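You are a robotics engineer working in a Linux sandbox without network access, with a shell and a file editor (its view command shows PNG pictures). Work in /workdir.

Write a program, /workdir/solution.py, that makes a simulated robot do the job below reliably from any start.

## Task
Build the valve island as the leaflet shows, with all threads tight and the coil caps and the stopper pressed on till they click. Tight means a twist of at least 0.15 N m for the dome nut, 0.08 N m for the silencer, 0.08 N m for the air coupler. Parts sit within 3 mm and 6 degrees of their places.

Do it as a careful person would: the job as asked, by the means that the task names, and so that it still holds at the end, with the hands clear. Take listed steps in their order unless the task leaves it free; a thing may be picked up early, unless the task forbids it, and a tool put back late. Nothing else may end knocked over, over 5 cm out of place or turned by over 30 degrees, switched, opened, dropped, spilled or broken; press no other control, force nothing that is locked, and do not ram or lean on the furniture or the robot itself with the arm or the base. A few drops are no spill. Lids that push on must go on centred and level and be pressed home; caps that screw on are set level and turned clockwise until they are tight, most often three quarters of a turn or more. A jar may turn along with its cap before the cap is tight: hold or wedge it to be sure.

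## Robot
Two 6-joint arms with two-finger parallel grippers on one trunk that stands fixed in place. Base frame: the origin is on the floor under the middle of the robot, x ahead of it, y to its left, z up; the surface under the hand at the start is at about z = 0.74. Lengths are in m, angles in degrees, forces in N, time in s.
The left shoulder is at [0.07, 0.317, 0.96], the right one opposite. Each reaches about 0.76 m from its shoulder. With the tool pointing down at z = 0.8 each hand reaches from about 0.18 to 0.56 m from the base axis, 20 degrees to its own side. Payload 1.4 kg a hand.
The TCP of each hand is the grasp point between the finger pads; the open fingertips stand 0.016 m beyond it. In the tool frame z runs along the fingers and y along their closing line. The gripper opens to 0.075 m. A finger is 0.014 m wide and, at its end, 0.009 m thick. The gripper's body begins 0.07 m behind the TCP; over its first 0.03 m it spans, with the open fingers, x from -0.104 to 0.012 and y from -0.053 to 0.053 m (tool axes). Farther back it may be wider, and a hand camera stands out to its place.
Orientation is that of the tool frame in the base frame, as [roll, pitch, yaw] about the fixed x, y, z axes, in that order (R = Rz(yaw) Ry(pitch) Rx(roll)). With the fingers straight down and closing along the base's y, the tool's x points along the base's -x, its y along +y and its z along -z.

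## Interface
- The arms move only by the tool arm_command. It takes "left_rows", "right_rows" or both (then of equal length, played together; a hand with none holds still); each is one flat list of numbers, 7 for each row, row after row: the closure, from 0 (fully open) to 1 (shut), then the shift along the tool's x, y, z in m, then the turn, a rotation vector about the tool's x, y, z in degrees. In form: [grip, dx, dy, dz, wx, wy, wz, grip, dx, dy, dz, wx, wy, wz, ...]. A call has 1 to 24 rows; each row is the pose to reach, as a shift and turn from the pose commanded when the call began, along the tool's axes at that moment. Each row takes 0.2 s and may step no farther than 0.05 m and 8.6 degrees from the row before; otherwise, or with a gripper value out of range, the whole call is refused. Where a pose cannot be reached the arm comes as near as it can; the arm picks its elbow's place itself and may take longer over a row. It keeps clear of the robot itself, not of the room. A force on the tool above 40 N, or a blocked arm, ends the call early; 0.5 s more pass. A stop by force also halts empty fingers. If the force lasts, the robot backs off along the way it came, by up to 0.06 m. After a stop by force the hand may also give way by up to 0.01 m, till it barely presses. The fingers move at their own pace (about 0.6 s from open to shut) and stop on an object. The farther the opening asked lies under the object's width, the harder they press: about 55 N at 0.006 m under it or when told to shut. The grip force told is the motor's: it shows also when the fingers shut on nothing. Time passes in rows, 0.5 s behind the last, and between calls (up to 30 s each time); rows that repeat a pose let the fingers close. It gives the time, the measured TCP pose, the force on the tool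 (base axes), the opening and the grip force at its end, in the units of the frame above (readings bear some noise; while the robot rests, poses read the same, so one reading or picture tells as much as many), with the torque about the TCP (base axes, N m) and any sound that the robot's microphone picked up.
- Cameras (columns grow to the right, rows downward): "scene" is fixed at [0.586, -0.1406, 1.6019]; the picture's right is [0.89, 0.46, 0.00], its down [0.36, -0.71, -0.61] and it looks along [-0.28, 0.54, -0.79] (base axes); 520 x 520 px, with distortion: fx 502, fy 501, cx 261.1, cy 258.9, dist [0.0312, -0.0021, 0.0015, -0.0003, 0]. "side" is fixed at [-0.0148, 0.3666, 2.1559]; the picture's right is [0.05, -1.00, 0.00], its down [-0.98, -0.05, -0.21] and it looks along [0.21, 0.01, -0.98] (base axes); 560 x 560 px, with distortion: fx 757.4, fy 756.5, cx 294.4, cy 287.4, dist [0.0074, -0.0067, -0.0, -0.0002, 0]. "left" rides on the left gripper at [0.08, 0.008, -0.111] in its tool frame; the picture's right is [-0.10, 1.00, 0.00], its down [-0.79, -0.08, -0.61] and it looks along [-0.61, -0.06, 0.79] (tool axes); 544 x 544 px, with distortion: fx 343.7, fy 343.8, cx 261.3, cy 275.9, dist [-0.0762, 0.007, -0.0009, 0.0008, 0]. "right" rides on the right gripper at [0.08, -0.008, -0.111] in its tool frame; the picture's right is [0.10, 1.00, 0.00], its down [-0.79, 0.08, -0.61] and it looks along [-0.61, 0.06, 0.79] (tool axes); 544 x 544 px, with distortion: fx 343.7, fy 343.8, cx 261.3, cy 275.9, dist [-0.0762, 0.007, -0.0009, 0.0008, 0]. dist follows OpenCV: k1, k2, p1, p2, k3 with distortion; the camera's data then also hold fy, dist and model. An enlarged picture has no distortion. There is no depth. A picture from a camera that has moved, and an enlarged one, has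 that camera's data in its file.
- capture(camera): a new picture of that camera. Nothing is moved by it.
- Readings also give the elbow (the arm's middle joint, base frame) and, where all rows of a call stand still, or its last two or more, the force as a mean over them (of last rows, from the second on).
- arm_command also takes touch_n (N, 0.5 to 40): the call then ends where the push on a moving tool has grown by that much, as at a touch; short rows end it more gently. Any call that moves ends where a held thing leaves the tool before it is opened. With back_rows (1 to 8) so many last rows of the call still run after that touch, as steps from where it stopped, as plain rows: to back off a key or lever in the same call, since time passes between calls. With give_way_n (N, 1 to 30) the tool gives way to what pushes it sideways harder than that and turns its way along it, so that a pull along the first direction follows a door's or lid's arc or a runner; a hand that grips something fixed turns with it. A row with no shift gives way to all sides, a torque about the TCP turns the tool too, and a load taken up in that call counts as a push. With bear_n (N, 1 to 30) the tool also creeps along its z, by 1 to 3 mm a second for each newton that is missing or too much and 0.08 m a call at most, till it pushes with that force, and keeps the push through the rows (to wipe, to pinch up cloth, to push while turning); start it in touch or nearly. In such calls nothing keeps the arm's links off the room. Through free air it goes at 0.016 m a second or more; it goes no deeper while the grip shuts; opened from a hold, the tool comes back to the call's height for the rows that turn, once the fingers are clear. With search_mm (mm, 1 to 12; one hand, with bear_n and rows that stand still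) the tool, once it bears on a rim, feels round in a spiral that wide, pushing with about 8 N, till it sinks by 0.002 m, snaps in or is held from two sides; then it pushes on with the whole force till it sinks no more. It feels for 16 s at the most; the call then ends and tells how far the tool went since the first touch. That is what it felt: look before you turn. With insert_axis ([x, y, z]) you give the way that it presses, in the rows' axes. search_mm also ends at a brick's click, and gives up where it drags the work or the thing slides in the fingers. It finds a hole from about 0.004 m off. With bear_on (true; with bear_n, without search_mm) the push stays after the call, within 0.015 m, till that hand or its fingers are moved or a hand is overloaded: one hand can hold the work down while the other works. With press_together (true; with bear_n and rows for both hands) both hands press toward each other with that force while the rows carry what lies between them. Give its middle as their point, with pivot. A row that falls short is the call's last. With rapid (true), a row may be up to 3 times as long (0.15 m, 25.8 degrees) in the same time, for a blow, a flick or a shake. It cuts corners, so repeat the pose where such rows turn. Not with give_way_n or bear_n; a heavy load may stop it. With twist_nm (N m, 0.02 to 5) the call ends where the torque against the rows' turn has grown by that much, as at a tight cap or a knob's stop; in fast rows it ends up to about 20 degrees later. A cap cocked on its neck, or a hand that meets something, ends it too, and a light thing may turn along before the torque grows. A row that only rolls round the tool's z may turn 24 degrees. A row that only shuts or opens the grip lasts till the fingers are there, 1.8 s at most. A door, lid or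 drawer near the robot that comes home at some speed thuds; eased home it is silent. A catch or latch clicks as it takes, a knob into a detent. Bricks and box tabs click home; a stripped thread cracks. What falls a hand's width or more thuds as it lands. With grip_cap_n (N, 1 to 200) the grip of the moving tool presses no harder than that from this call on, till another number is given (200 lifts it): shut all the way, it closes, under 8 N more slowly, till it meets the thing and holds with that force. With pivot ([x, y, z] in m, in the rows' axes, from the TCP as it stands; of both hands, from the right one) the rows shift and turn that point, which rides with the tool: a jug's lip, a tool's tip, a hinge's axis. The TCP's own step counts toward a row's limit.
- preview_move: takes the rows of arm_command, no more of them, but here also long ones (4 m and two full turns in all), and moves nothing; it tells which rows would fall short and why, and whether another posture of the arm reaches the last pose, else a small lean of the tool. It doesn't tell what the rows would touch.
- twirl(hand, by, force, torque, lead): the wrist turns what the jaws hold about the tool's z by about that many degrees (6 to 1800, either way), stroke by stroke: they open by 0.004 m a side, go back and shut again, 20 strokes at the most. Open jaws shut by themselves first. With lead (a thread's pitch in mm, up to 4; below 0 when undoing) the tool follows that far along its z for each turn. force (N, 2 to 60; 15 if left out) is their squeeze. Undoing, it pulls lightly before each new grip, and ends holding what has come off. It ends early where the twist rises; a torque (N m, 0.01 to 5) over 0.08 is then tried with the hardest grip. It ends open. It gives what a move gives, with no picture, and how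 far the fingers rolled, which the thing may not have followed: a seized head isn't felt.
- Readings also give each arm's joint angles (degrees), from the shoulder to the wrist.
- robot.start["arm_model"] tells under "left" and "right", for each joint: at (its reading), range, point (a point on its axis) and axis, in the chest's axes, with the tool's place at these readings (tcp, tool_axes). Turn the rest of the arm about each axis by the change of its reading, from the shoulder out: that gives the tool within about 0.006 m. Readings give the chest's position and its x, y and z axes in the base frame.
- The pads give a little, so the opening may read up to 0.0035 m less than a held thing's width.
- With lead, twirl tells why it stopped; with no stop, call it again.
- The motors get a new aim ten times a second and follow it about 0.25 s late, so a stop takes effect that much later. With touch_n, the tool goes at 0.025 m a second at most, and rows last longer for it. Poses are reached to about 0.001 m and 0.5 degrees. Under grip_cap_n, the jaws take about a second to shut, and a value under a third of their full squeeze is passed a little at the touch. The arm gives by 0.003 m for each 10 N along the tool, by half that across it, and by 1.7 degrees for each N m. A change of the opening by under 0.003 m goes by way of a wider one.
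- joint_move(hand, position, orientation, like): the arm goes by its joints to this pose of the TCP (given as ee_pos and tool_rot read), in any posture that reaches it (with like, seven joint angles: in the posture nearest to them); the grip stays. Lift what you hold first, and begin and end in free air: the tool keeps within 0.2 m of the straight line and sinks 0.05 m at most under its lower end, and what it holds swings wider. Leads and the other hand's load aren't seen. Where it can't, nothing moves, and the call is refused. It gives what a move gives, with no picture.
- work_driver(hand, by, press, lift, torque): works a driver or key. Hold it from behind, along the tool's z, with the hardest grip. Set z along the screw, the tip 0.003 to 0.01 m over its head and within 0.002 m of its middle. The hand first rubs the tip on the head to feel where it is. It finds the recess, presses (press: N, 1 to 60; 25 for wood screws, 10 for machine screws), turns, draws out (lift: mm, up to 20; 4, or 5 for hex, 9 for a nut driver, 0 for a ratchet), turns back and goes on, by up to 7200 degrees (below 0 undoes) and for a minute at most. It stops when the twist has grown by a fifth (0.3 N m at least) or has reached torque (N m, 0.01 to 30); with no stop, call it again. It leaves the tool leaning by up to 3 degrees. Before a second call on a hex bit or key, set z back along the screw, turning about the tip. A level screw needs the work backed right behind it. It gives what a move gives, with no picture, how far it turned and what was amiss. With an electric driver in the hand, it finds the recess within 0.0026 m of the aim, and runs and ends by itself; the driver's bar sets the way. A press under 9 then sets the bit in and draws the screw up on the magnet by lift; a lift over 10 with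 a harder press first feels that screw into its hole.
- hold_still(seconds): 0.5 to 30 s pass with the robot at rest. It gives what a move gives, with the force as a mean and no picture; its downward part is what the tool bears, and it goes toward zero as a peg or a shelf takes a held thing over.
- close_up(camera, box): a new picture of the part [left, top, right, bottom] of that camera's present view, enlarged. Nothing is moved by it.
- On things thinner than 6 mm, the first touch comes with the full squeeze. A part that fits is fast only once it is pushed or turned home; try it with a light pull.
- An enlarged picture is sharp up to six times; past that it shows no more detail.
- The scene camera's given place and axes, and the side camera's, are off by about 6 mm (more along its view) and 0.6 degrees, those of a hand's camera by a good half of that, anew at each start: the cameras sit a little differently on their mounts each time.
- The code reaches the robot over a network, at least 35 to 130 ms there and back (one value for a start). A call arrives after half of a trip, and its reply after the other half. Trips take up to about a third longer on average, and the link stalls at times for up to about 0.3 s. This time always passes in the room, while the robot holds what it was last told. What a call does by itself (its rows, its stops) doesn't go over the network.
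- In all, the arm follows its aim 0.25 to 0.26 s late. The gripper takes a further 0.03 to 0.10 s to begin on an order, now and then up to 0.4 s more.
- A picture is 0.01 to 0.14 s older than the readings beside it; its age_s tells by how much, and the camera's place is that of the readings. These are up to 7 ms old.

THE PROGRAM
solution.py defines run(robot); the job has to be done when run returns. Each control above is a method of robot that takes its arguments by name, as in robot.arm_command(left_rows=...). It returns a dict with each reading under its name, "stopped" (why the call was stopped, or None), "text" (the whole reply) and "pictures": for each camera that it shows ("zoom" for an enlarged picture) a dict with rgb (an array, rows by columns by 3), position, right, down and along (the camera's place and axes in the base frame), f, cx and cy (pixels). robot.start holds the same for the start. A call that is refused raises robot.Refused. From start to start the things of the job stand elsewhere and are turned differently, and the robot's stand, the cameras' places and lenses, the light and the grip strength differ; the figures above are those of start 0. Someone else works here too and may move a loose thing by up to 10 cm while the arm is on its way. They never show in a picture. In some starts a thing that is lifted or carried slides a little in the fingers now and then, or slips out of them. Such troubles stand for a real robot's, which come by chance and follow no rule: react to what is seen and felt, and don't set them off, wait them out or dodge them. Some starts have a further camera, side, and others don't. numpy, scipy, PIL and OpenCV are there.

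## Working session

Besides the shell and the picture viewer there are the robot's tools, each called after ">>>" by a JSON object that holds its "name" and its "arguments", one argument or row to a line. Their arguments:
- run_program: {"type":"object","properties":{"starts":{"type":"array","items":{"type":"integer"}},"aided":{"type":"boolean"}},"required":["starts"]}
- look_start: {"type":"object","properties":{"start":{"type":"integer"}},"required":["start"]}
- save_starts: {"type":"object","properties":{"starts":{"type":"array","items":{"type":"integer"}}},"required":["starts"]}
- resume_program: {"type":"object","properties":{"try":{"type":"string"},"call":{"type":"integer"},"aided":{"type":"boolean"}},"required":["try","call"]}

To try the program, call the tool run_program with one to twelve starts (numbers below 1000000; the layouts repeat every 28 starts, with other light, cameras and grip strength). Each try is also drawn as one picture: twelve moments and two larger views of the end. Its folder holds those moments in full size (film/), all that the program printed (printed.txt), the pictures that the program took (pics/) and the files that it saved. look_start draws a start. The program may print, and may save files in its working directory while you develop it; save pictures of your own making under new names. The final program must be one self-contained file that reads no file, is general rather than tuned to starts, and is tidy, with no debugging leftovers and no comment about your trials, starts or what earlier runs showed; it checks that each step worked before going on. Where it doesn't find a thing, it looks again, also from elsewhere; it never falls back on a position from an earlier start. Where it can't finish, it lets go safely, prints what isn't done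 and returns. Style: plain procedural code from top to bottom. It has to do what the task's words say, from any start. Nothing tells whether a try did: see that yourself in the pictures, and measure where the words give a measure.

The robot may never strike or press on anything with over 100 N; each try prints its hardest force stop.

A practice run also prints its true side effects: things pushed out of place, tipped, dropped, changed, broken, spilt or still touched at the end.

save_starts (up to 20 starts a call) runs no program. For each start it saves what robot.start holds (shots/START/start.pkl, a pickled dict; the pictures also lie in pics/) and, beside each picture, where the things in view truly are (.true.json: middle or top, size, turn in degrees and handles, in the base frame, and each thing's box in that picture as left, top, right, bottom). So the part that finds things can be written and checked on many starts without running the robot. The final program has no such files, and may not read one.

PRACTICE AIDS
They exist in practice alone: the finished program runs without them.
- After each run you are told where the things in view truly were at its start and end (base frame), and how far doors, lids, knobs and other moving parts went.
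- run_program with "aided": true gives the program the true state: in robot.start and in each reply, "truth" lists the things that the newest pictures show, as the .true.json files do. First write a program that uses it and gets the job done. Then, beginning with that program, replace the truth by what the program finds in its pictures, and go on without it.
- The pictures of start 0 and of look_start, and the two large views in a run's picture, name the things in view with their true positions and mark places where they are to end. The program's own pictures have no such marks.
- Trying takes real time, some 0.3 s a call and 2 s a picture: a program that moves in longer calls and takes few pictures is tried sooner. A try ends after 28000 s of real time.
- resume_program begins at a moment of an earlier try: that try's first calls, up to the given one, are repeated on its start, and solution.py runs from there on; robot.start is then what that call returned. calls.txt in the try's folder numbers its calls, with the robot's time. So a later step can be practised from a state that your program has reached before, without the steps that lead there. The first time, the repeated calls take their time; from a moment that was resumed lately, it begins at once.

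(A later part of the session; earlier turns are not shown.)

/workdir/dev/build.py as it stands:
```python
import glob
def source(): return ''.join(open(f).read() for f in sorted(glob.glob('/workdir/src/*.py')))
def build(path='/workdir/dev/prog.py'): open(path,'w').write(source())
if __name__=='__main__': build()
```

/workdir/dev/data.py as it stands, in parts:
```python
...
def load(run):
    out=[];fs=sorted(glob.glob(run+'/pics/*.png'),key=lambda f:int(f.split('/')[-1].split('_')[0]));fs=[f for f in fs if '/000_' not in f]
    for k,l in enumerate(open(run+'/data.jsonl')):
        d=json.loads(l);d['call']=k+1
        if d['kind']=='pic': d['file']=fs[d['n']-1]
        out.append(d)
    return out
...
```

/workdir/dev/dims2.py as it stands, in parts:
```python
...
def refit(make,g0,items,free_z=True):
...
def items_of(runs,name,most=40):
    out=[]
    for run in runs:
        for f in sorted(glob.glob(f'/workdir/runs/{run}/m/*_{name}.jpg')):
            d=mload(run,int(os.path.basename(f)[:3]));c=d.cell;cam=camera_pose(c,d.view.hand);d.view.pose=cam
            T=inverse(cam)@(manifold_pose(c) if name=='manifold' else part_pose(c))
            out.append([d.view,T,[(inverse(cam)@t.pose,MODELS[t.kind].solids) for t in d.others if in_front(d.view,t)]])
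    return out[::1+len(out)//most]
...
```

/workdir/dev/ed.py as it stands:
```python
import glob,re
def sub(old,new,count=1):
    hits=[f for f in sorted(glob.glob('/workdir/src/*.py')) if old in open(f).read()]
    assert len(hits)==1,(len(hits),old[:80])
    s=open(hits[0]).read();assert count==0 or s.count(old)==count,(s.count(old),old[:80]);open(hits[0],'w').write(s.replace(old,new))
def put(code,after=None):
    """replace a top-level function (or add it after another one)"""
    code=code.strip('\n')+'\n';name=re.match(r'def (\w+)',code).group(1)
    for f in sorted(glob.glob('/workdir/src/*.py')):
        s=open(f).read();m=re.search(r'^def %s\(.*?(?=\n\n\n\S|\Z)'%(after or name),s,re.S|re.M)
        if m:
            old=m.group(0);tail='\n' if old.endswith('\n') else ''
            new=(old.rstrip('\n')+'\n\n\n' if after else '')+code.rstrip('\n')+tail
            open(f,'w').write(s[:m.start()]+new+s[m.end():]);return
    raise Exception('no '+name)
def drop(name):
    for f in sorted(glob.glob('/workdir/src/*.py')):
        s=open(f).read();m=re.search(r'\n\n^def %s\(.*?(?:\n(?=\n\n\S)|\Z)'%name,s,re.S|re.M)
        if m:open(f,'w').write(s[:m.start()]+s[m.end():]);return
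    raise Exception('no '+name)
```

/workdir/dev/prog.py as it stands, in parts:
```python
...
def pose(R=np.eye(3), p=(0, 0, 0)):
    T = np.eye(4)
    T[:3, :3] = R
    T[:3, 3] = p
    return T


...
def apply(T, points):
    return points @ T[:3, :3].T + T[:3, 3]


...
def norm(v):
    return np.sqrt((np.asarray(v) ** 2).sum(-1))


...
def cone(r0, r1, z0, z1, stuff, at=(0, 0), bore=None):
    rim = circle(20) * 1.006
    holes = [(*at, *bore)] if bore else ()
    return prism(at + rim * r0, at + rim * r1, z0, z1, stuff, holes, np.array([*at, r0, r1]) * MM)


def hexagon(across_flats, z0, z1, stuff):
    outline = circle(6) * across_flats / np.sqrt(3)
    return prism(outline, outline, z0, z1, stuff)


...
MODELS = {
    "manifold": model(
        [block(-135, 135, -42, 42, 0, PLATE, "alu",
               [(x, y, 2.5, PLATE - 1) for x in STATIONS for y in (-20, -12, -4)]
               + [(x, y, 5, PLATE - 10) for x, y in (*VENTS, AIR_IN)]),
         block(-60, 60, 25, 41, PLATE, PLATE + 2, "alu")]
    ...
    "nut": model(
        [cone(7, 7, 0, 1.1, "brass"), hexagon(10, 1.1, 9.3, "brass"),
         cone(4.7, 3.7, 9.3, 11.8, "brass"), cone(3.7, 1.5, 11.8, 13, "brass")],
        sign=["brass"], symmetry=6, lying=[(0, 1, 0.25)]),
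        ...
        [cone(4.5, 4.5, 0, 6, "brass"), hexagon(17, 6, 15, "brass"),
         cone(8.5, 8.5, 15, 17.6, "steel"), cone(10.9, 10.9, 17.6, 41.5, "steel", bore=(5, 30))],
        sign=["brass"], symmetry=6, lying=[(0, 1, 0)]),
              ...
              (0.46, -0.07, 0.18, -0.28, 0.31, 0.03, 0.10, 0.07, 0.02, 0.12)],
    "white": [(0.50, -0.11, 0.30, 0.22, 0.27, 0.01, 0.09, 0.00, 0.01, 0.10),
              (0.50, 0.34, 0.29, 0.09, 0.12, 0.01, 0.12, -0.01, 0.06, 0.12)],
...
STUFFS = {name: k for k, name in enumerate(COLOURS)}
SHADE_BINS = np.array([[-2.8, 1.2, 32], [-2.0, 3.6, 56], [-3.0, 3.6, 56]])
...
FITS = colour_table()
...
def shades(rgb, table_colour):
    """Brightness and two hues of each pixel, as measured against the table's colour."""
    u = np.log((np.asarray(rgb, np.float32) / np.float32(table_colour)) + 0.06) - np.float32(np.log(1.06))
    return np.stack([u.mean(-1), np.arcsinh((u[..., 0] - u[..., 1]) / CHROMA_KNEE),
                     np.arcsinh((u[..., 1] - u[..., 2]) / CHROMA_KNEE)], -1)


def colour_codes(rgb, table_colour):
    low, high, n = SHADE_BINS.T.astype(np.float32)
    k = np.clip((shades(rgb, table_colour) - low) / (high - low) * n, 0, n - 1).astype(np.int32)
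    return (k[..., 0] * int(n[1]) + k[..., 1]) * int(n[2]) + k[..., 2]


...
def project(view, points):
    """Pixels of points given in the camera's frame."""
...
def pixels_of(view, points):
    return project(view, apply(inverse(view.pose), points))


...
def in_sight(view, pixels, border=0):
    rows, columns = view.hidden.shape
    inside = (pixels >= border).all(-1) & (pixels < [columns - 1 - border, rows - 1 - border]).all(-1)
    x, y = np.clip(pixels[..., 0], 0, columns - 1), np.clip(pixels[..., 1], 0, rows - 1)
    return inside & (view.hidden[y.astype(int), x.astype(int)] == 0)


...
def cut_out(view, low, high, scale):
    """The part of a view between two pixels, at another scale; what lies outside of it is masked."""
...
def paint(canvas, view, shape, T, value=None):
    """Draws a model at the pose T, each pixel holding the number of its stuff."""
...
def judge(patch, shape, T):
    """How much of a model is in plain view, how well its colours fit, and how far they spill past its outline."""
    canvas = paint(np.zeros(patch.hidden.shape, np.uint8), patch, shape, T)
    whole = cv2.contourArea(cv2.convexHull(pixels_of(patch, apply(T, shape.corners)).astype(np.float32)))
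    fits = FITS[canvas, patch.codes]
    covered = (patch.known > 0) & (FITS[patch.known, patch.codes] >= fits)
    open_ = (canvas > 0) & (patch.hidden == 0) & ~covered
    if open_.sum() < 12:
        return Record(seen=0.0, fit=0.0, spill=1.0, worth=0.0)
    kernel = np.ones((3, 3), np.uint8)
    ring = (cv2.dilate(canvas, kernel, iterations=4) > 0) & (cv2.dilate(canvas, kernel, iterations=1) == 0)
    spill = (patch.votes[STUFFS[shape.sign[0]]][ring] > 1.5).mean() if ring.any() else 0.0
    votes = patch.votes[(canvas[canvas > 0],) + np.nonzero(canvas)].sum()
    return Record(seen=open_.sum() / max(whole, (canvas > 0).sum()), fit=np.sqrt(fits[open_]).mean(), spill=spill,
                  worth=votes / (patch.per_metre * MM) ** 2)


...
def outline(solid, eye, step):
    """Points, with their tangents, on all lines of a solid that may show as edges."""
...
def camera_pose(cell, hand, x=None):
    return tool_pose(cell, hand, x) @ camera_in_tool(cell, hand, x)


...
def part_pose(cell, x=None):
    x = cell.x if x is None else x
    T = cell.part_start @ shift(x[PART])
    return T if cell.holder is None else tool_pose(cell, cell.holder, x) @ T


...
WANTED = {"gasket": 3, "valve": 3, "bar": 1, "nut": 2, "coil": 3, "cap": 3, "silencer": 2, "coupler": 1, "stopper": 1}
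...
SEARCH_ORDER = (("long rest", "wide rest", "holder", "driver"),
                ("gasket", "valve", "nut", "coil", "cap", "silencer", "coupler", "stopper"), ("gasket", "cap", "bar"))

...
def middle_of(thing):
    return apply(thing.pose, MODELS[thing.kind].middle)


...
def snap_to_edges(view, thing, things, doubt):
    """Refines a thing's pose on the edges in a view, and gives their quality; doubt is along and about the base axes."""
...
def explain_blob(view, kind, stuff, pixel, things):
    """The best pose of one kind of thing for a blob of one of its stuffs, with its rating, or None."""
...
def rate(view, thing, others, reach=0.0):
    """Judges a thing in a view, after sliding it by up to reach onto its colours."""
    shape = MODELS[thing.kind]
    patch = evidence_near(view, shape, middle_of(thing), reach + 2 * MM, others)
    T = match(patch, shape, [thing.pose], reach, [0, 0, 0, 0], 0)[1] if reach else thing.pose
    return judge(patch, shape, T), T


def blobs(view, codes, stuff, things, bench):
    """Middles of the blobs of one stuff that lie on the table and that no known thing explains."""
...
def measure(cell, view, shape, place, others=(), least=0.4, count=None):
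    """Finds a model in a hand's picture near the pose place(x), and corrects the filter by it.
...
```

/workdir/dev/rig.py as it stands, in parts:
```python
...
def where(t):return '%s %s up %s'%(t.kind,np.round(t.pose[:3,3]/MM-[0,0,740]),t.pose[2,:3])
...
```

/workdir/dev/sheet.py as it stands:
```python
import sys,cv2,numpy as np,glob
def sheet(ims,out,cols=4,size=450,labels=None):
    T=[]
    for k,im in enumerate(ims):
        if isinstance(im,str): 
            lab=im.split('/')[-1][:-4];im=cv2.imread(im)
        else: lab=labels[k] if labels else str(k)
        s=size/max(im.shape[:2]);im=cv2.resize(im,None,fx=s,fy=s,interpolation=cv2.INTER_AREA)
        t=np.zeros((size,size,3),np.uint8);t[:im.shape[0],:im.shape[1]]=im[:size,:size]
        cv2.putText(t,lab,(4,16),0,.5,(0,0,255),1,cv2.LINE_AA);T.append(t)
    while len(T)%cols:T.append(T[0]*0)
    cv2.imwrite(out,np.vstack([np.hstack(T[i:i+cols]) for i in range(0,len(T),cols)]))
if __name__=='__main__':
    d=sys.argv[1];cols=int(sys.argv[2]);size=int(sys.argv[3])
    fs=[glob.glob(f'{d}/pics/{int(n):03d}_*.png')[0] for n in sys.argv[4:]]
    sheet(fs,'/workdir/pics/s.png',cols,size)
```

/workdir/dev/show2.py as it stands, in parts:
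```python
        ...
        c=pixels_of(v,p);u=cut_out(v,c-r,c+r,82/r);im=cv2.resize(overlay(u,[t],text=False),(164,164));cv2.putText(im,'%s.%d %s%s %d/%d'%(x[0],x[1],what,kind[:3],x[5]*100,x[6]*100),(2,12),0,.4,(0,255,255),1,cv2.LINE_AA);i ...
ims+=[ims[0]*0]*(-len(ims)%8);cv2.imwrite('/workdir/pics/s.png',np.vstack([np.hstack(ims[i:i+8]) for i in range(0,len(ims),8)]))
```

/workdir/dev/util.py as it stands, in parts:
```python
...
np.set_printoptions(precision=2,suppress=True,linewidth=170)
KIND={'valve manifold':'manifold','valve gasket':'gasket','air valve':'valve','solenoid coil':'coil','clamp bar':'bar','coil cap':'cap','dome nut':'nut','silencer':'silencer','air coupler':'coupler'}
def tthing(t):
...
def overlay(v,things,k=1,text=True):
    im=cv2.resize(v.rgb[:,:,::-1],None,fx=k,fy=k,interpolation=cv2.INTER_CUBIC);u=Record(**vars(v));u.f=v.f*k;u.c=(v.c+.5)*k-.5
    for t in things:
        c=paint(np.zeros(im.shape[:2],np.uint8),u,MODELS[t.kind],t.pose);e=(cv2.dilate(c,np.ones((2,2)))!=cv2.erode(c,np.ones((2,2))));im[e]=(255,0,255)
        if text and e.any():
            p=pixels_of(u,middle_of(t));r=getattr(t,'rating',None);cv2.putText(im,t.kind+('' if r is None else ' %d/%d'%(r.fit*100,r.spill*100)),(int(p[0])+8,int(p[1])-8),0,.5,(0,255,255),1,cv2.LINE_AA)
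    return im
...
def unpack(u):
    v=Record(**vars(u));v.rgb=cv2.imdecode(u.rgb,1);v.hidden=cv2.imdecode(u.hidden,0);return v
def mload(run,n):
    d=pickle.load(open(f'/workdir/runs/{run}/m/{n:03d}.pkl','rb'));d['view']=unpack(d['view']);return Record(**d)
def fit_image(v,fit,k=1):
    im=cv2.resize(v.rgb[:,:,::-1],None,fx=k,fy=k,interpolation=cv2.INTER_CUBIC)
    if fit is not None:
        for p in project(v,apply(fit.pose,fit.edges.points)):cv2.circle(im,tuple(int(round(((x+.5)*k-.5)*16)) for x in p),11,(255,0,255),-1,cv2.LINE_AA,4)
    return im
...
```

```bash
cd /workdir; cat > dev/t.py <<'E'
from util import *
ims=[]
for name,i,kind in [(1,1,'coupler'),(1,4,'coupler'),(1,5,'coupler'),(17,4,'coupler'),(2,1,'coupler'),(1,4,'silencer'),(1,2,'coil')]:
    d=Record(**pickle.load(open(f'dev/set/start{name}.pkl','rb')));v=unpack(d.views[i]);v.hand='left'
    codes=colour_codes(cv2.blur(v.rgb,(3,3)),v.table)
    for u in [t for t in d.real if t.kind==kind]:
        st=MODELS[kind].sign[0];p=pixels_of(v,middle_of(u))
        for px in blobs(v,codes,st,d.real[:2],d.bench):
            if norm(px-p)<35:
                t=explain_blob(v,kind,st,px,d.real[:2]);print(name,i,kind,None if t is None else (vars(t.rating),t.edges,t.pose[2,:3]))
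                if t:
                    u2=cut_out(v,p-40,p+40,2);ims.append(cv2.resize(overlay(u2,[t],text=False),(160,160)))
        if in_sight(v,p):
            w=Record(**vars(u));w.pose=rate(v,w,d.real[:2],.004)[1];print('   true',snap_to_edges(v,w,[],[.002,.002,.001,.01,.01,.1]),vars(rate(v,w,d.real[:2])[0]))
cv2.imwrite('pics/s.png',np.hstack(ims))
E
OMP_NUM_THREADS=1 python dev/t.py | sed 's/np.float[0-9]*//g; s/\(\.[0-9][0-9]\)[0-9]*/\1/g'
```

```text
1 1 coupler ({'seen': (0.49), 'fit': (0.56), 'spill': (0.0), 'worth': (271.77)}, (0.20), array([ 0.,  1., -0.]))
   true 0.58 {'seen': (1.0), 'fit': (0.69), 'spill': (0.01), 'worth': (335.76)}
1 4 coupler ({'seen': (1.0), 'fit': (0.66), 'spill': (0.02), 'worth': (737.13)}, (0.38), array([0., 1., 0.]))
   true 0.50 {'seen': (1.0), 'fit': (0.66), 'spill': (0.03), 'worth': (658.39)}
1 5 coupler ({'seen': (1.0), 'fit': (0.62), 'spill': (0.02), 'worth': (489.80)}, (0.46), array([0., 1., 0.]))
   true 0.45 {'seen': (1.0), 'fit': (0.63), 'spill': (0.02), 'worth': (509.26)}
17 4 coupler ({'seen': (1.0), 'fit': (0.65), 'spill': (0.02), 'worth': (317.24)}, (0.44), array([ 0., -0.,  1.]))
   true 0.53 {'seen': (1.0), 'fit': (0.64), 'spill': (0.01), 'worth': (286.32)}
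2 1 coupler ({'seen': (1.0), 'fit': (0.65), 'spill': (0.0), 'worth': (28.75)}, (0.50), array([0., 0., 1.]))
   true 0.54 {'seen': (1.0), 'fit': (0.66), 'spill': (0.0), 'worth': (65.51)}
1 4 silencer ({'seen': (1.0), 'fit': (0.62), 'spill': (0.0), 'worth': (501.53)}, (0.51), array([-0.,  0.,  1.]))
   true 0.53 {'seen': (1.0), 'fit': (0.61), 'spill': (0.0), 'worth': (516.03)}
   true 0.65 {'seen': (1.0), 'fit': (0.71), 'spill': (0.0), 'worth': (590.64)}
1 2 coil ({'seen': (0.16), 'fit': (0.88), 'spill': (0.0), 'worth': (318.21)}, (0.58), array([ 1., -0., -0.]))
```

```bash
cd /workdir; ls runs/*/m/*.jpg | sed 's/.*_//' | sort | uniq -c | tr '\n' ' '; cat dev/gmm.py | cut -c1-220; cat dev/dims2.py | cut -c1-220; grep -h -A0 '"name"' shots/0/pics/000_scene.true.json | head -0; python - <<'E'
import json,glob
S={}
for f in glob.glob('/workdir/shots/*/pics/*.true.json'):
    for t in json.load(open(f))['things']:
        if t.get('tilt',0)==0:S.setdefault(t['name'],(t.get('size'),round(t['foot_top_z'][1]-t['foot_top_z'][0],4)))
print(S)
E
```

```text
    132 bar.jpg      48 cap.jpg      35 coil.jpg      62 coupler.jpg     167 fingers.jpg     159 gasket.jpg     584 manifold.jpg     228 nut.jpg     152 silencer.jpg      14 stopper.jpg     150 valve.jpg     464 work.jpg import numpy as np
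def fitmix(X,k,floor=(.08,.06,.06)):
    rng=np.random.default_rng(0);X=X[rng.permutation(len(X))[:8000]];o=np.argsort(X[:,0]);mu=np.array([X[c].mean(0) for c in np.array_split(o,k)]);C=np.array([np.cov(X.T)]*k);w=np.ones(k)/k
    for it in range(60):
        d=np.array([np.einsum('ni,ij,nj->n',X-m,np.linalg.inv(c),X-m) for m,c in zip(mu,C)]);p=w[:,None]/np.sqrt(np.linalg.det(C))[:,None]*(1+d/8)**-5.5
        r=p/(p.sum(0)+2e-2);u=r*11/(8+d);w=r.sum(1)/r.sum();mu=(u@X)/u.sum(1)[:,None]
        C=np.array([((X-m).T*a)@(X-m)/b.sum()+np.diag(floor)**2 for m,a,b in zip(mu,u,r)])
    return [[a,*m,*np.linalg.cholesky(c)[np.tril_indices(3)]] for a,m,c in zip(w,mu,C)]
def write(S,K={},W={}):
    out='''

# Colour clusters of each stuff, against the table: weight, brightness and two hues, and the root of their covariance.
COLOURS = {
'''
    for n,X in S.items():
        rows=fitmix(X,K.get(n,2));t=[]
        for r in rows:r[0]*=W.get(n,1);t.append('('+', '.join(('%.2f'%x).replace('-0.00','0.00') for x in r)+')')
        out+='    "%s": ['%n+(',\n'+' '*(len(n)+9)).join(t)+'],\n'
    open('/workdir/src/c_colours.py','w').write(out+'}\n')
# refits model dimensions on the pictures of earlier measurements
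from util import *
def refit(make,g0,items,free_z=True):
    keys=list(g0);x=np.array([g0[k] for k in keys],float);mk=lambda x:make(Record(**dict(zip(keys,x))))
    for it in range(3):
        H=np.eye(len(x))/4;b=H@(np.array([g0[k] for k in keys])-x);n=0
        for item in items:
            v,T,others=item;S=mk(x);prior=np.diag(np.r_[[3*MM]*3,[1*DEG]*3]**-2.)
            f=fit_edges(v,T,S,others,prior,T,2.5)
            if f is None or f.quality<.55:continue
            item[1]=T=f.pose;e=find_steps(v,visible_edges(v,T,S,others),4);vote=e.score*np.exp(-.5*(e.at/1.5)**2);tot=vote.sum(1);gap=(vote*e.at).sum(1)/(tot+1e-9);w=tot/(tot+.1)/4
            eye=inverse(T)[:3,3];steps=[4*norm(eye-s.middle)/v.f[0] for s in S]
            P0=np.vstack([outline(s,eye,st)[0] for s,st in zip(S,steps)]);idx=np.array([norm(P0-p).argmin() for p in e.points])
            res=lambda P,T:((project(v,apply(T,P))-e.pixels)*e.across).sum(1)
            A=np.zeros((len(idx),len(x)))
            for k in range(len(x)):
                for d in (1e-4,-1e-4):
                    y=x.copy();y[k]+=d;P=np.vstack([outline(s,eye,st)[0] for s,st in zip(mk(y),steps)])
                    if len(P)==len(P0):A[:,k]=(res(P[idx],T)-res(P0[idx],T))/d;break
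            B=slope(lambda z:res(e.points,T@shift(z)),np.zeros(6));J=np.c_[A,B];N=J.T@(J*w[:,None]);r=J.T@(w*gap);m=len(x);N[m:,m:]+=prior
            K=N[:m,m:]@np.linalg.inv(N[m:,m:]);H+=N[:m,:m]-K@N[m:,:m];b+=r[:m]-K@r[m:];n+=1
        x+=np.linalg.solve(H,b)
    print(n,'views',' '.join('%s %.2f>%.2f(%.2f)'%(k,g0[k],a,s) for k,a,s in zip(keys,x,np.sqrt(np.diag(np.linalg.inv(H))))))
def items_of(runs,name,most=40):
    out=[]
    for run in runs:
        for f in sorted(glob.glob(f'/workdir/runs/{run}/m/*_{name}.jpg')):
            d=mload(run,int(os.path.basename(f)[:3]));c=d.cell;cam=camera_pose(c,d.view.hand);d.view.pose=cam
            T=inverse(cam)@(manifold_pose(c) if name=='manifold' else part_pose(c))
            out.append([d.view,T,[(inverse(cam)@t.pose,MODELS[t.kind].solids) for t in d.others if in_front(d.view,t)]])
    return out[::1+len(out)//most]
def manifold(g):
    P=PLATE
    return ([block(-g.l,g.l,-g.w,g.w,P-g.th,P,'alu',[(x,y,g.pr,P-1) for x in (-46,0,46) for y in (-20,-12,-4)]+[(x*g.vx,y*g.vy,g.hr,P-10) for x,y in ((1,-1),(1,1),(-1,-1))]),block(-g.lx,g.lx,g.ly0,g.ly1,P,P+g.lh,'alu')]
      +[cone(g.pinr,g.pinr,P,P+g.pinh,'steel',(x,y)) for x in (-46,0,46) for y in (-30,6)]+[cone(g.postr,g.postr,P,P+g.posth,'steel',(x,-12)) for x in (-g.sx,g.sx)]+[cone(g.studr,g.studr,P+g.posth,P+g.studh,'steel',(x,-1
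      +[cone(g.fr,g.fr,P,P+g.fh,'brass',(-g.vx,g.vy)),cone(g.br,g.br,P+g.fh,P+g.bh,'blue',(-g.vx,g.vy),(g.bore,P+g.bh-2))])
if __name__=='__main__':
    g=dict(l=135,w=42,th=26,pr=2.45,vx=118,vy=22,hr=5,lx=60,ly0=24,ly1=40,lh=3,pinr=2.45,pinh=11,postr=6,posth=32,sx=80,studr=2.9,studh=46,fr=8,fh=11,br=8,bh=14,bore=4)
    it=items_of(['014_start24'],'manifold');refit(manifold,g,[i for i in it if not i[0].dist.any()]);refit(manifold,g,[i for i in it if i[0].dist.any()])
    refit(lambda g:[block(-g.w,g.w,-g.l,g.l,0,g.h,'white'),block(-g.bw,g.bw,g.l,g.y1,0,g.bh,'blue'),cone(g.sr,g.sr,g.bh,g.sh,'brass',(0,g.sy))],dict(w=11,l=24,h=30.5,bw=11,y1=50,bh=12,sr=4.35,sh=48,sy=37),items_of(['014_
{'valve manifold': ([0.27, 0.084, 0.072], 0.072), 'valve gasket': ([0.024, 0.048, 0.003], 0.003), 'air valve': ([0.022, 0.074, 0.048], 0.048), 'solenoid coil': ([0.022, 0.036, 0.026], 0.026), 'clamp bar': ([0.178, 0.016, 0.008], 0.008), 'coil cap': ([0.018, 0.018, 0.013], 0.013), 'dome nut': ([0.014, 0.014, 0.013], 0.013), 'silencer': ([0.017, 0.02, 0.038], 0.038)}
```

```bash
cd /workdir; for k in nut coupler stopper silencer; do ls runs/*/m/*_$k.jpg | cut -d/ -f2 | sort | uniq -c | awk -v k=$k '{printf "%s:%s ",$2,$1} END{print k}'; done; cat > dev/t.py <<'E'
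from util import *
ims=[]
for name,pick in (('nut',[3,60,130,200]),('coupler',[1,12,30,50]),('stopper',[0,3,7,12])):
    fs=sorted(glob.glob(f'runs/*/m/*_{name}.jpg'))
    for i in pick:
        f=fs[i];d=mload(f.split('/')[1],int(os.path.basename(f)[:3]));c=d.cell;v=d.view;v.pose=camera_pose(c,v.hand)
        fit=measure(c,v,MODELS[name],lambda x:part_pose(c,x),d.others,.2)
        if fit is None:continue
        p=project(v,apply(fit.pose,MODELS[name].middle));r=1.15*MODELS[name].radius*v.f[0]/norm(apply(fit.pose,MODELS[name].middle))
        u=cut_out(v,p-r,p+r,150/r);im=cv2.resize(fit_image(u,fit),(300,300));cv2.putText(im,'%d'%(fit.quality*100),(2,14),0,.5,(0,255,255));ims.append(im)
ims+=[ims[0]*0]*(-len(ims)%4);cv2.imwrite('pics/s.png',np.vstack([np.hstack(ims[i:i+4]) for i in range(0,len(ims),4)]))
E
OMP_NUM_THREADS=1 python dev/t.py
```

```text
021_start1:4 021_start7:8 025_start24:9 026_start1:100 026_start16:16 026_start24:43 026_start7:48 nut
018_start7:1 020_start7:2 021_start7:4 023_start16:20 023_start7:34 025_start7:1 coupler
023_start16:14 stopper
017_start1:3 017_start24:12 018_start1:31 018_start24:12 020_start1:31 021_start1:2 021_start7:8 023_start1:46 025_start1:7 silencer
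```

View /workdir/pics/s.png

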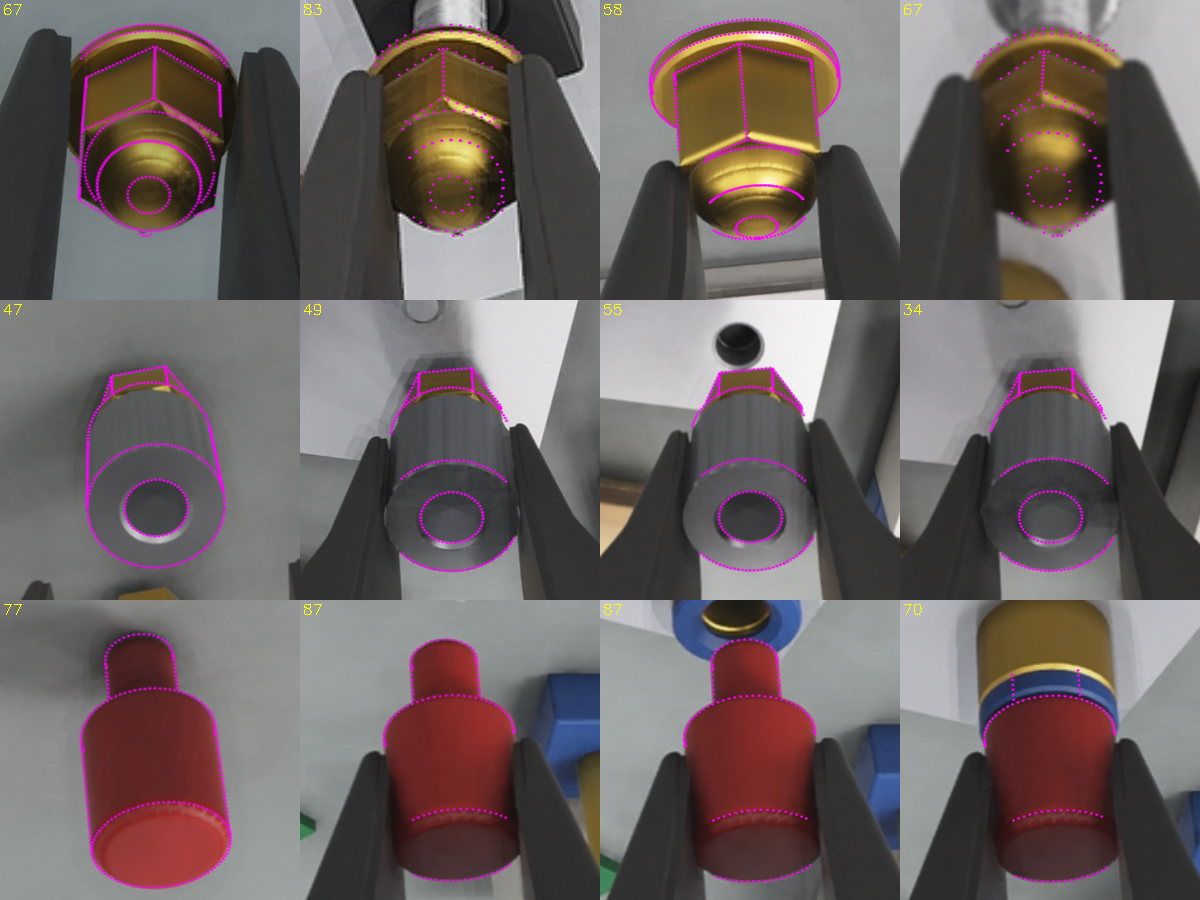

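```bash
cd /workdir; cat > dev/t.py <<'E'
from dims2 import *
runs=[os.path.basename(r) for r in sorted(glob.glob('runs/02*'))]
refit(lambda g:[cone(g.fr,g.fr,0,g.fh,'brass'),hexagon(g.af,g.fh,g.hh,'brass'),cone(g.r0,g.r1,g.hh,g.z1,'brass'),cone(g.r1,g.r2,g.z1,13,'brass')],dict(fr=7,fh=1.1,af=10,hh=9.3,r0=4.7,r1=3.7,z1=11.8,r2=1.5),items_of(runs,'nut',60))
import dims2
it=items_of(runs+['018_start7'],'coupler',60)
src=open('dev/dims2.py').read().split('def items_of')[0].replace('f.quality<.55','f.quality<.4');exec(src)
refit(lambda g:[cone(4.5,4.5,0,6,'brass'),hexagon(g.af,6,g.hh,'brass'),cone(8.5,8.5,g.hh,g.z0,'steel'),cone(g.r,g.r,g.z0,g.z1,'steel',bore=(g.b,30))],dict(af=17,hh=15,z0=17.6,r=10.9,z1=41.5,b=5),it)
E
OMP_NUM_THREADS=1 python dev/t.py
cat > dev/train2.py <<'E'
# adds colours from the hand cameras' measurements
from util import *
import gmm,collections
rng=np.random.default_rng(0)
def one(f):
    name=f.split('_')[-1][:-4];S=collections.defaultdict(list)
    try:d=mload(f.split('/')[3],int(os.path.basename(f)[:3]))
    except Exception:return {}
    c=d.cell;v=d.view;v.pose=camera_pose(c,v.hand)
    try:fit=measure(c,v,MODELS[name],lambda x:part_pose(c,x),d.others,.3 if name=='coupler' else .55)
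    except Exception:return {}
    if fit is None:return {}
    t=Record(kind=name,pose=v.pose@fit.pose);m=paint(np.zeros_like(v.hidden),v,MODELS[name],t.pose);sh=shades(v.rgb,v.table);out={}
    for st in np.unique(m)[1:]:
        k=(cv2.erode((m==st).astype(np.uint8),np.ones((9,9),np.uint8))>0)&(v.hidden==0);n=list(STUFFS)[st]
        if n=='hole':continue
        if n=='brass':k&=sh[...,2]>.9
        out[n if (name,n)!=('coupler','steel') else 'knurl']=sh[k][rng.permutation(k.sum())[:300]]
    return out
if __name__=='__main__':
    from multiprocessing import Pool
    cv2.setNumThreads(1);fs=[]
    for run in sorted(glob.glob('/workdir/runs/01[4-9]_*')+glob.glob('/workdir/runs/02*')):
        for k in WANTED:
            l=sorted(glob.glob(f'{run}/m/*_{k}.jpg'));fs+=l[::1+len(l)//5]
    R=Pool(2).map(one,fs,4);S={n:np.vstack([r[n] for r in R if n in r]) for n in set().union(*R)};pickle.dump(S,open('/workdir/dev/col2.pkl','wb'))
    for n,s in S.items():
        low,high,k=SHADE_BINS.T;i=np.clip((s-low)/(high-low)*k,0,k-1).astype(int);code=(i[:,0]*56+i[:,1])*56+i[:,2]
        print(n,len(s),np.percentile(s,[5,50,95],axis=0).T.round(2).tolist(),'fit %.2f'%np.sqrt(FITS[STUFFS.get(n,STUFFS['steel']),code]).mean())
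E
OMP_NUM_THREADS=1 python dev/train2.py
```

```text
46 views fr 7.00>7.16(0.02) fh 1.10>0.82(0.02) af 10.00>10.06(0.03) hh 9.30>9.01(0.03) r0 4.70>4.71(0.02) r1 3.70>3.80(0.01) z1 11.80>11.70(0.02) r2 1.50>1.59(0.01)
24 views af 17.00>17.30(0.07) hh 15.00>15.59(0.27) z0 17.60>18.33(0.09) r 10.90>10.83(0.04) z1 41.50>41.86(0.17) b 5.00>4.88(0.02)
blue 5796 [[-0.88, -0.59, -0.16], [-1.76, -1.47, -0.77], [-2.17, -2.02, -1.63]] fit 1.00
amber 3900 [[-1.09, -0.66, -0.11], [1.24, 1.55, 1.74], [1.27, 1.9, 2.48]] fit 0.93
black 9900 [[-1.36, -1.0, -0.76], [-0.16, 0.16, 0.43], [-0.6, -0.35, 0.09]] fit 0.86
orange 4500 [[-0.99, -0.53, -0.21], [2.15, 2.44, 2.52], [1.47, 2.12, 2.42]] fit 1.00
brass 28705 [[-1.04, -0.55, -0.08], [1.05, 1.37, 1.61], [1.93, 2.32, 2.54]] fit 0.95
green 10500 [[-0.93, -0.59, -0.42], [-2.36, -2.16, -1.76], [1.36, 1.68, 1.84]] fit 0.99
knurl 3000 [[-0.89, -0.38, -0.14], [-0.24, 0.09, 0.28], [-0.4, -0.15, -0.05]] fit 0.71
red 1500 [[-1.16, -0.94, -0.6], [1.8, 2.71, 2.87], [-0.32, 0.16, 0.53]] fit 0.98
white 9600 [[-0.47, 0.32, 0.49], [0.19, 0.29, 0.39], [0.08, 0.2, 0.34]] fit 0.96
copper 7200 [[-0.86, -0.38, -0.08], [1.68, 1.8, 1.87], [1.65, 2.02, 2.13]] fit 0.98
```

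```bash
cd /workdir; cat > dev/e5.py <<'E'
import sys;sys.path.insert(0,'/workdir/dev')
from ed import *
sub('''    "white": [(0.50''','''    "knurl": [(0.55, -0.40, 0.10, -0.17, 0.14, 0.00, 0.12, 0.00, 0.00, 0.11),
              (0.45, 0.12, 0.15, -0.22, 0.26, 0.00, 0.11, 0.00, 0.00, 0.13),
              (0.20, -0.75, 0.12, -0.18, 0.20, 0.00, 0.15, 0.00, 0.00, 0.15)],
    "white": [(0.50''')
sub('''[cone(7, 7, 0, 1.1, "brass"), hexagon(10, 1.1, 9.3, "brass"),
         cone(4.7, 3.7, 9.3, 11.8, "brass"), cone(3.7, 1.5, 11.8, 13, "brass")]''','''[cone(7.1, 7.1, 0, 0.9, "brass"), hexagon(10, 0.9, 9, "brass"),
         cone(4.8, 3.9, 9, 11.7, "brass"), cone(3.9, 1.6, 11.7, 13, "brass")]''')
sub('''cone(8.5, 8.5, 15, 17.6, "steel"), cone(10.9, 10.9, 17.6, 41.5, "steel", bore=(5, 30))]''','''cone(8.5, 8.5, 15, 18, "knurl"), cone(10.85, 10.85, 18, 41.8, "knurl", bore=(4.9, 30))]''')
E
python dev/e5.py;  OMP_NUM_THREADS=1 python dev/det2.py | grep -E "FALSE|MISS|coupler|holder"
```

```text
scene bar 14 minq [0.51 0.55] FALSE 1  12.0:83/53/96 MISS 1  12.0:80
scene nut 24 minq [0.41 0.53] FALSE 1  1.0:86/33/100  
scene coupler 10 minq [0.57 0.61] FALSE 1  0.0:65/69/100 MISS 2  1.0:63 27.0:64
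scene holder 13 minq [0.49 0.5 ]    
scene driver 10 minq [0.33 0.4 ]   MISS 2  2.0:79 5.0:68
hand gasket 30 minq [0.36 0.62] FALSE 4  0.1:87/39/100 0.2:87/40/100 17.4:75/52/70 17.5:84/45/100 MISS 4  0.1:88 0.2:88 17.2:52 17.5:67
hand bar 6 minq [0.71 0.73] FALSE 10  0.1:83/73/88 0.2:85/77/98 0.3:89/72/73 1.1:86/57/61 17.4:86/35/95 17.6:82/51/92 MISS 3  17.6:93 27.3:75 5.1:93
hand nut 17 minq [0.4  0.49] FALSE 13  0.3:89/43/100 1.2:97/47/100 1.4:91/46/100 1.5:89/43/100 1.5:96/37/78 17.5:93/42/100 MISS 1  17.5:73
hand coil 20 minq [0.46 0.47]   MISS 7  0.3:70 1.2:70 17.2:60 17.4:64 17.5:64 17.6:73
hand cap 34 minq [0.36 0.55]   MISS 2  17.5:11 17.6:21
hand silencer 25 minq [0.36 0.5 ]   MISS 3  1.4:62 1.5:59 21.2:42
hand coupler 8 minq [0.42 0.43] FALSE 2  0.2:68/51/100 0.3:75/41/78 MISS 7  1.2:77 1.4:66 1.5:63 17.5:68 21.1:60 27.3:61
hand long rest 23 minq [0.47 0.47]   MISS 1  17.6:88
hand holder 18 minq [0.33 0.42]   MISS 1  17.1:84
hand driver 0    MISS 3  1.3:58 17.6:66 5.5:73
again gasket 0  FALSE 1  17.5:86/66/58  
again bar 0  FALSE 3  1.1:85/59/57 17.4:86/35/95 2.4:88/44/94  
again nut 0  FALSE 1  0.3:88/44/100  
again coupler 0  FALSE 2  0.2:68/52/98 0.3:75/39/78  
```

```bash
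cd /workdir; cat > dev/e6.py <<'E'
import sys;sys.path.insert(0,'/workdir/dev')
from ed import *
sub('''    "knurl": [(0.55, -0.40, 0.10, -0.17, 0.14, 0.00, 0.12, 0.00, 0.00, 0.11),
              (0.45, 0.12, 0.15, -0.22, 0.26, 0.00, 0.11, 0.00, 0.00, 0.13),
              (0.20, -0.75, 0.12, -0.18, 0.20, 0.00, 0.15, 0.00, 0.00, 0.15)],
''','')
sub('"knurl"','"steel"',2)
sub('''    fits = FITS[canvas, patch.codes]
    covered''','''    fits = np.minimum(FITS[canvas, patch.codes] * np.where(canvas == STUFFS["steel"], 4, 1), 1)
    covered''')
sub('''"""How much of a model is in plain view, how well its colours fit, and how far they spill past its outline."""''','''"""How much of a model is in plain view, how well its colours fit, and how far they spill past its outline.

    Steel mirrors the table, so less is asked of it.
    """''')
E
python dev/e6.py;  OMP_NUM_THREADS=1 python dev/det2.py | grep -E "FALSE|MISS|coupler|holder"
```

```text
scene bar 14 minq [0.51 0.55] FALSE 1  12.0:84/56/97 MISS 2  12.0:82 21.0:84
scene coupler 12 minq [0.53 0.59] FALSE 1  0.0:75/68/100  
scene holder 13 minq [0.49 0.5 ]    
scene driver 11 minq [0.33 0.41]   MISS 1  2.0:85
hand gasket 30 minq [0.36 0.62] FALSE 4  0.1:87/39/100 0.2:87/40/100 17.4:75/52/70 17.5:84/45/100 MISS 4  0.1:88 0.2:88 17.2:52 17.5:67
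hand bar 6 minq [0.72 0.73] FALSE 10  0.1:83/73/88 0.2:86/77/98 0.3:89/72/73 1.1:86/59/66 17.2:79/65/87 17.6:83/51/92 MISS 4  17.2:80 17.6:93 27.3:75 5.1:93
hand nut 17 minq [0.4  0.49] FALSE 8  0.3:89/42/100 1.2:97/47/100 1.4:91/46/100 1.5:89/45/100 1.5:96/37/78 2.2:76/33/100 MISS 1  17.5:73
hand coil 20 minq [0.46 0.47]   MISS 6  0.3:71 1.2:71 17.4:67 17.5:70 17.6:74 2.4:90
hand cap 34 minq [0.36 0.55]   MISS 2  17.5:11 17.6:21
hand silencer 25 minq [0.36 0.5 ]   MISS 3  1.4:62 1.5:59 21.2:42
hand coupler 14 minq [0.38 0.44] FALSE 3  0.2:84/51/100 0.3:85/42/79 1.3:85/40/93 MISS 2  1.1:79 1.3:80
hand long rest 23 minq [0.46 0.47]   MISS 1  17.6:88
hand holder 18 minq [0.33 0.41]   MISS 1  17.1:84
hand driver 0    MISS 3  1.3:65 17.6:75 5.5:79
again gasket 0  FALSE 1  17.5:86/66/58  
again bar 0  FALSE 2  1.1:85/57/60 2.4:88/47/95  
again nut 0  FALSE 1  0.3:89/43/100  
again coupler 0  FALSE 2  0.2:84/51/98 0.3:86/39/80  
```

```bash
cd /workdir; python - <<'E'
import sys;sys.path.insert(0,'/workdir/dev')
from ed import *
sub('''("gasket", "valve", "nut", "coil", "cap", "silencer", "coupler", "stopper"), ("gasket", "cap", "bar"))''','''("gasket", "valve", "coil", "cap", "silencer", "coupler", "stopper"), ("gasket", "cap", "nut", "bar"))''')
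E
OMP_NUM_THREADS=1 python dev/det2.py | grep -E "nut|coupler"; time OMP_NUM_THREADS=1 python dev/plan1.py
```

```text
scene nut 24 minq [0.41 0.53]    
scene coupler 12 minq [0.53 0.59] FALSE 1  0.0:75/68/100  
hand nut 17 minq [0.4  0.49] FALSE 3  2.2:76/33/100 27.1:77/29/98 5.5:75/43/59 MISS 1  17.5:73
hand coupler 14 minq [0.38 0.44] FALSE 3  0.2:84/51/100 0.3:84/42/99 1.3:85/40/93 MISS 2  1.1:79 1.3:80
again coupler 0  FALSE 2  0.2:84/51/98 0.3:86/39/99  
0 3 relays 6s
1 6 relays 6s
2 6 relays 10s ga--(0.16,0.34) (si4)
3 6 relays 7s ba>R16
4 6 relays 6s (si3) (si3)
5 3 relays 7s
6 4 relays 5s co--(0.16,-0.12)
7 5 relays 6s
8 2 relays 5s
9 6 relays 4s
10 5 relays 7s gaL8 ga--(0.17,0.04)
11 5 relays 6s
12 6 relays 9s co>R19
13 5 relays 6s va--(0.60,0.22) co--(0.70,0.13)
14 2 relays 2s nu--(0.73,-0.00)
15 2 relays 3s ba--(0.61,0.60)
16 6 relays 11s gaL9
17 0 relays 3s gaL8 ca--(0.73,0.19) (si3) (si4)
18 3 relays 6s ga--(0.64,0.59)
19 2 relays 2s ba>R17
20 1 relays 4s ga--(0.22,0.37)
21 5 relays 5s ba>R19
22 3 relays 3s
23 4 relays 6s
24 2 relays 4s
25 3 relays 2s
26 4 relays 4s
27 4 relays 7s gaL8
real	1m17.691s
user	2m30.054s
sys	0m0.119s
```

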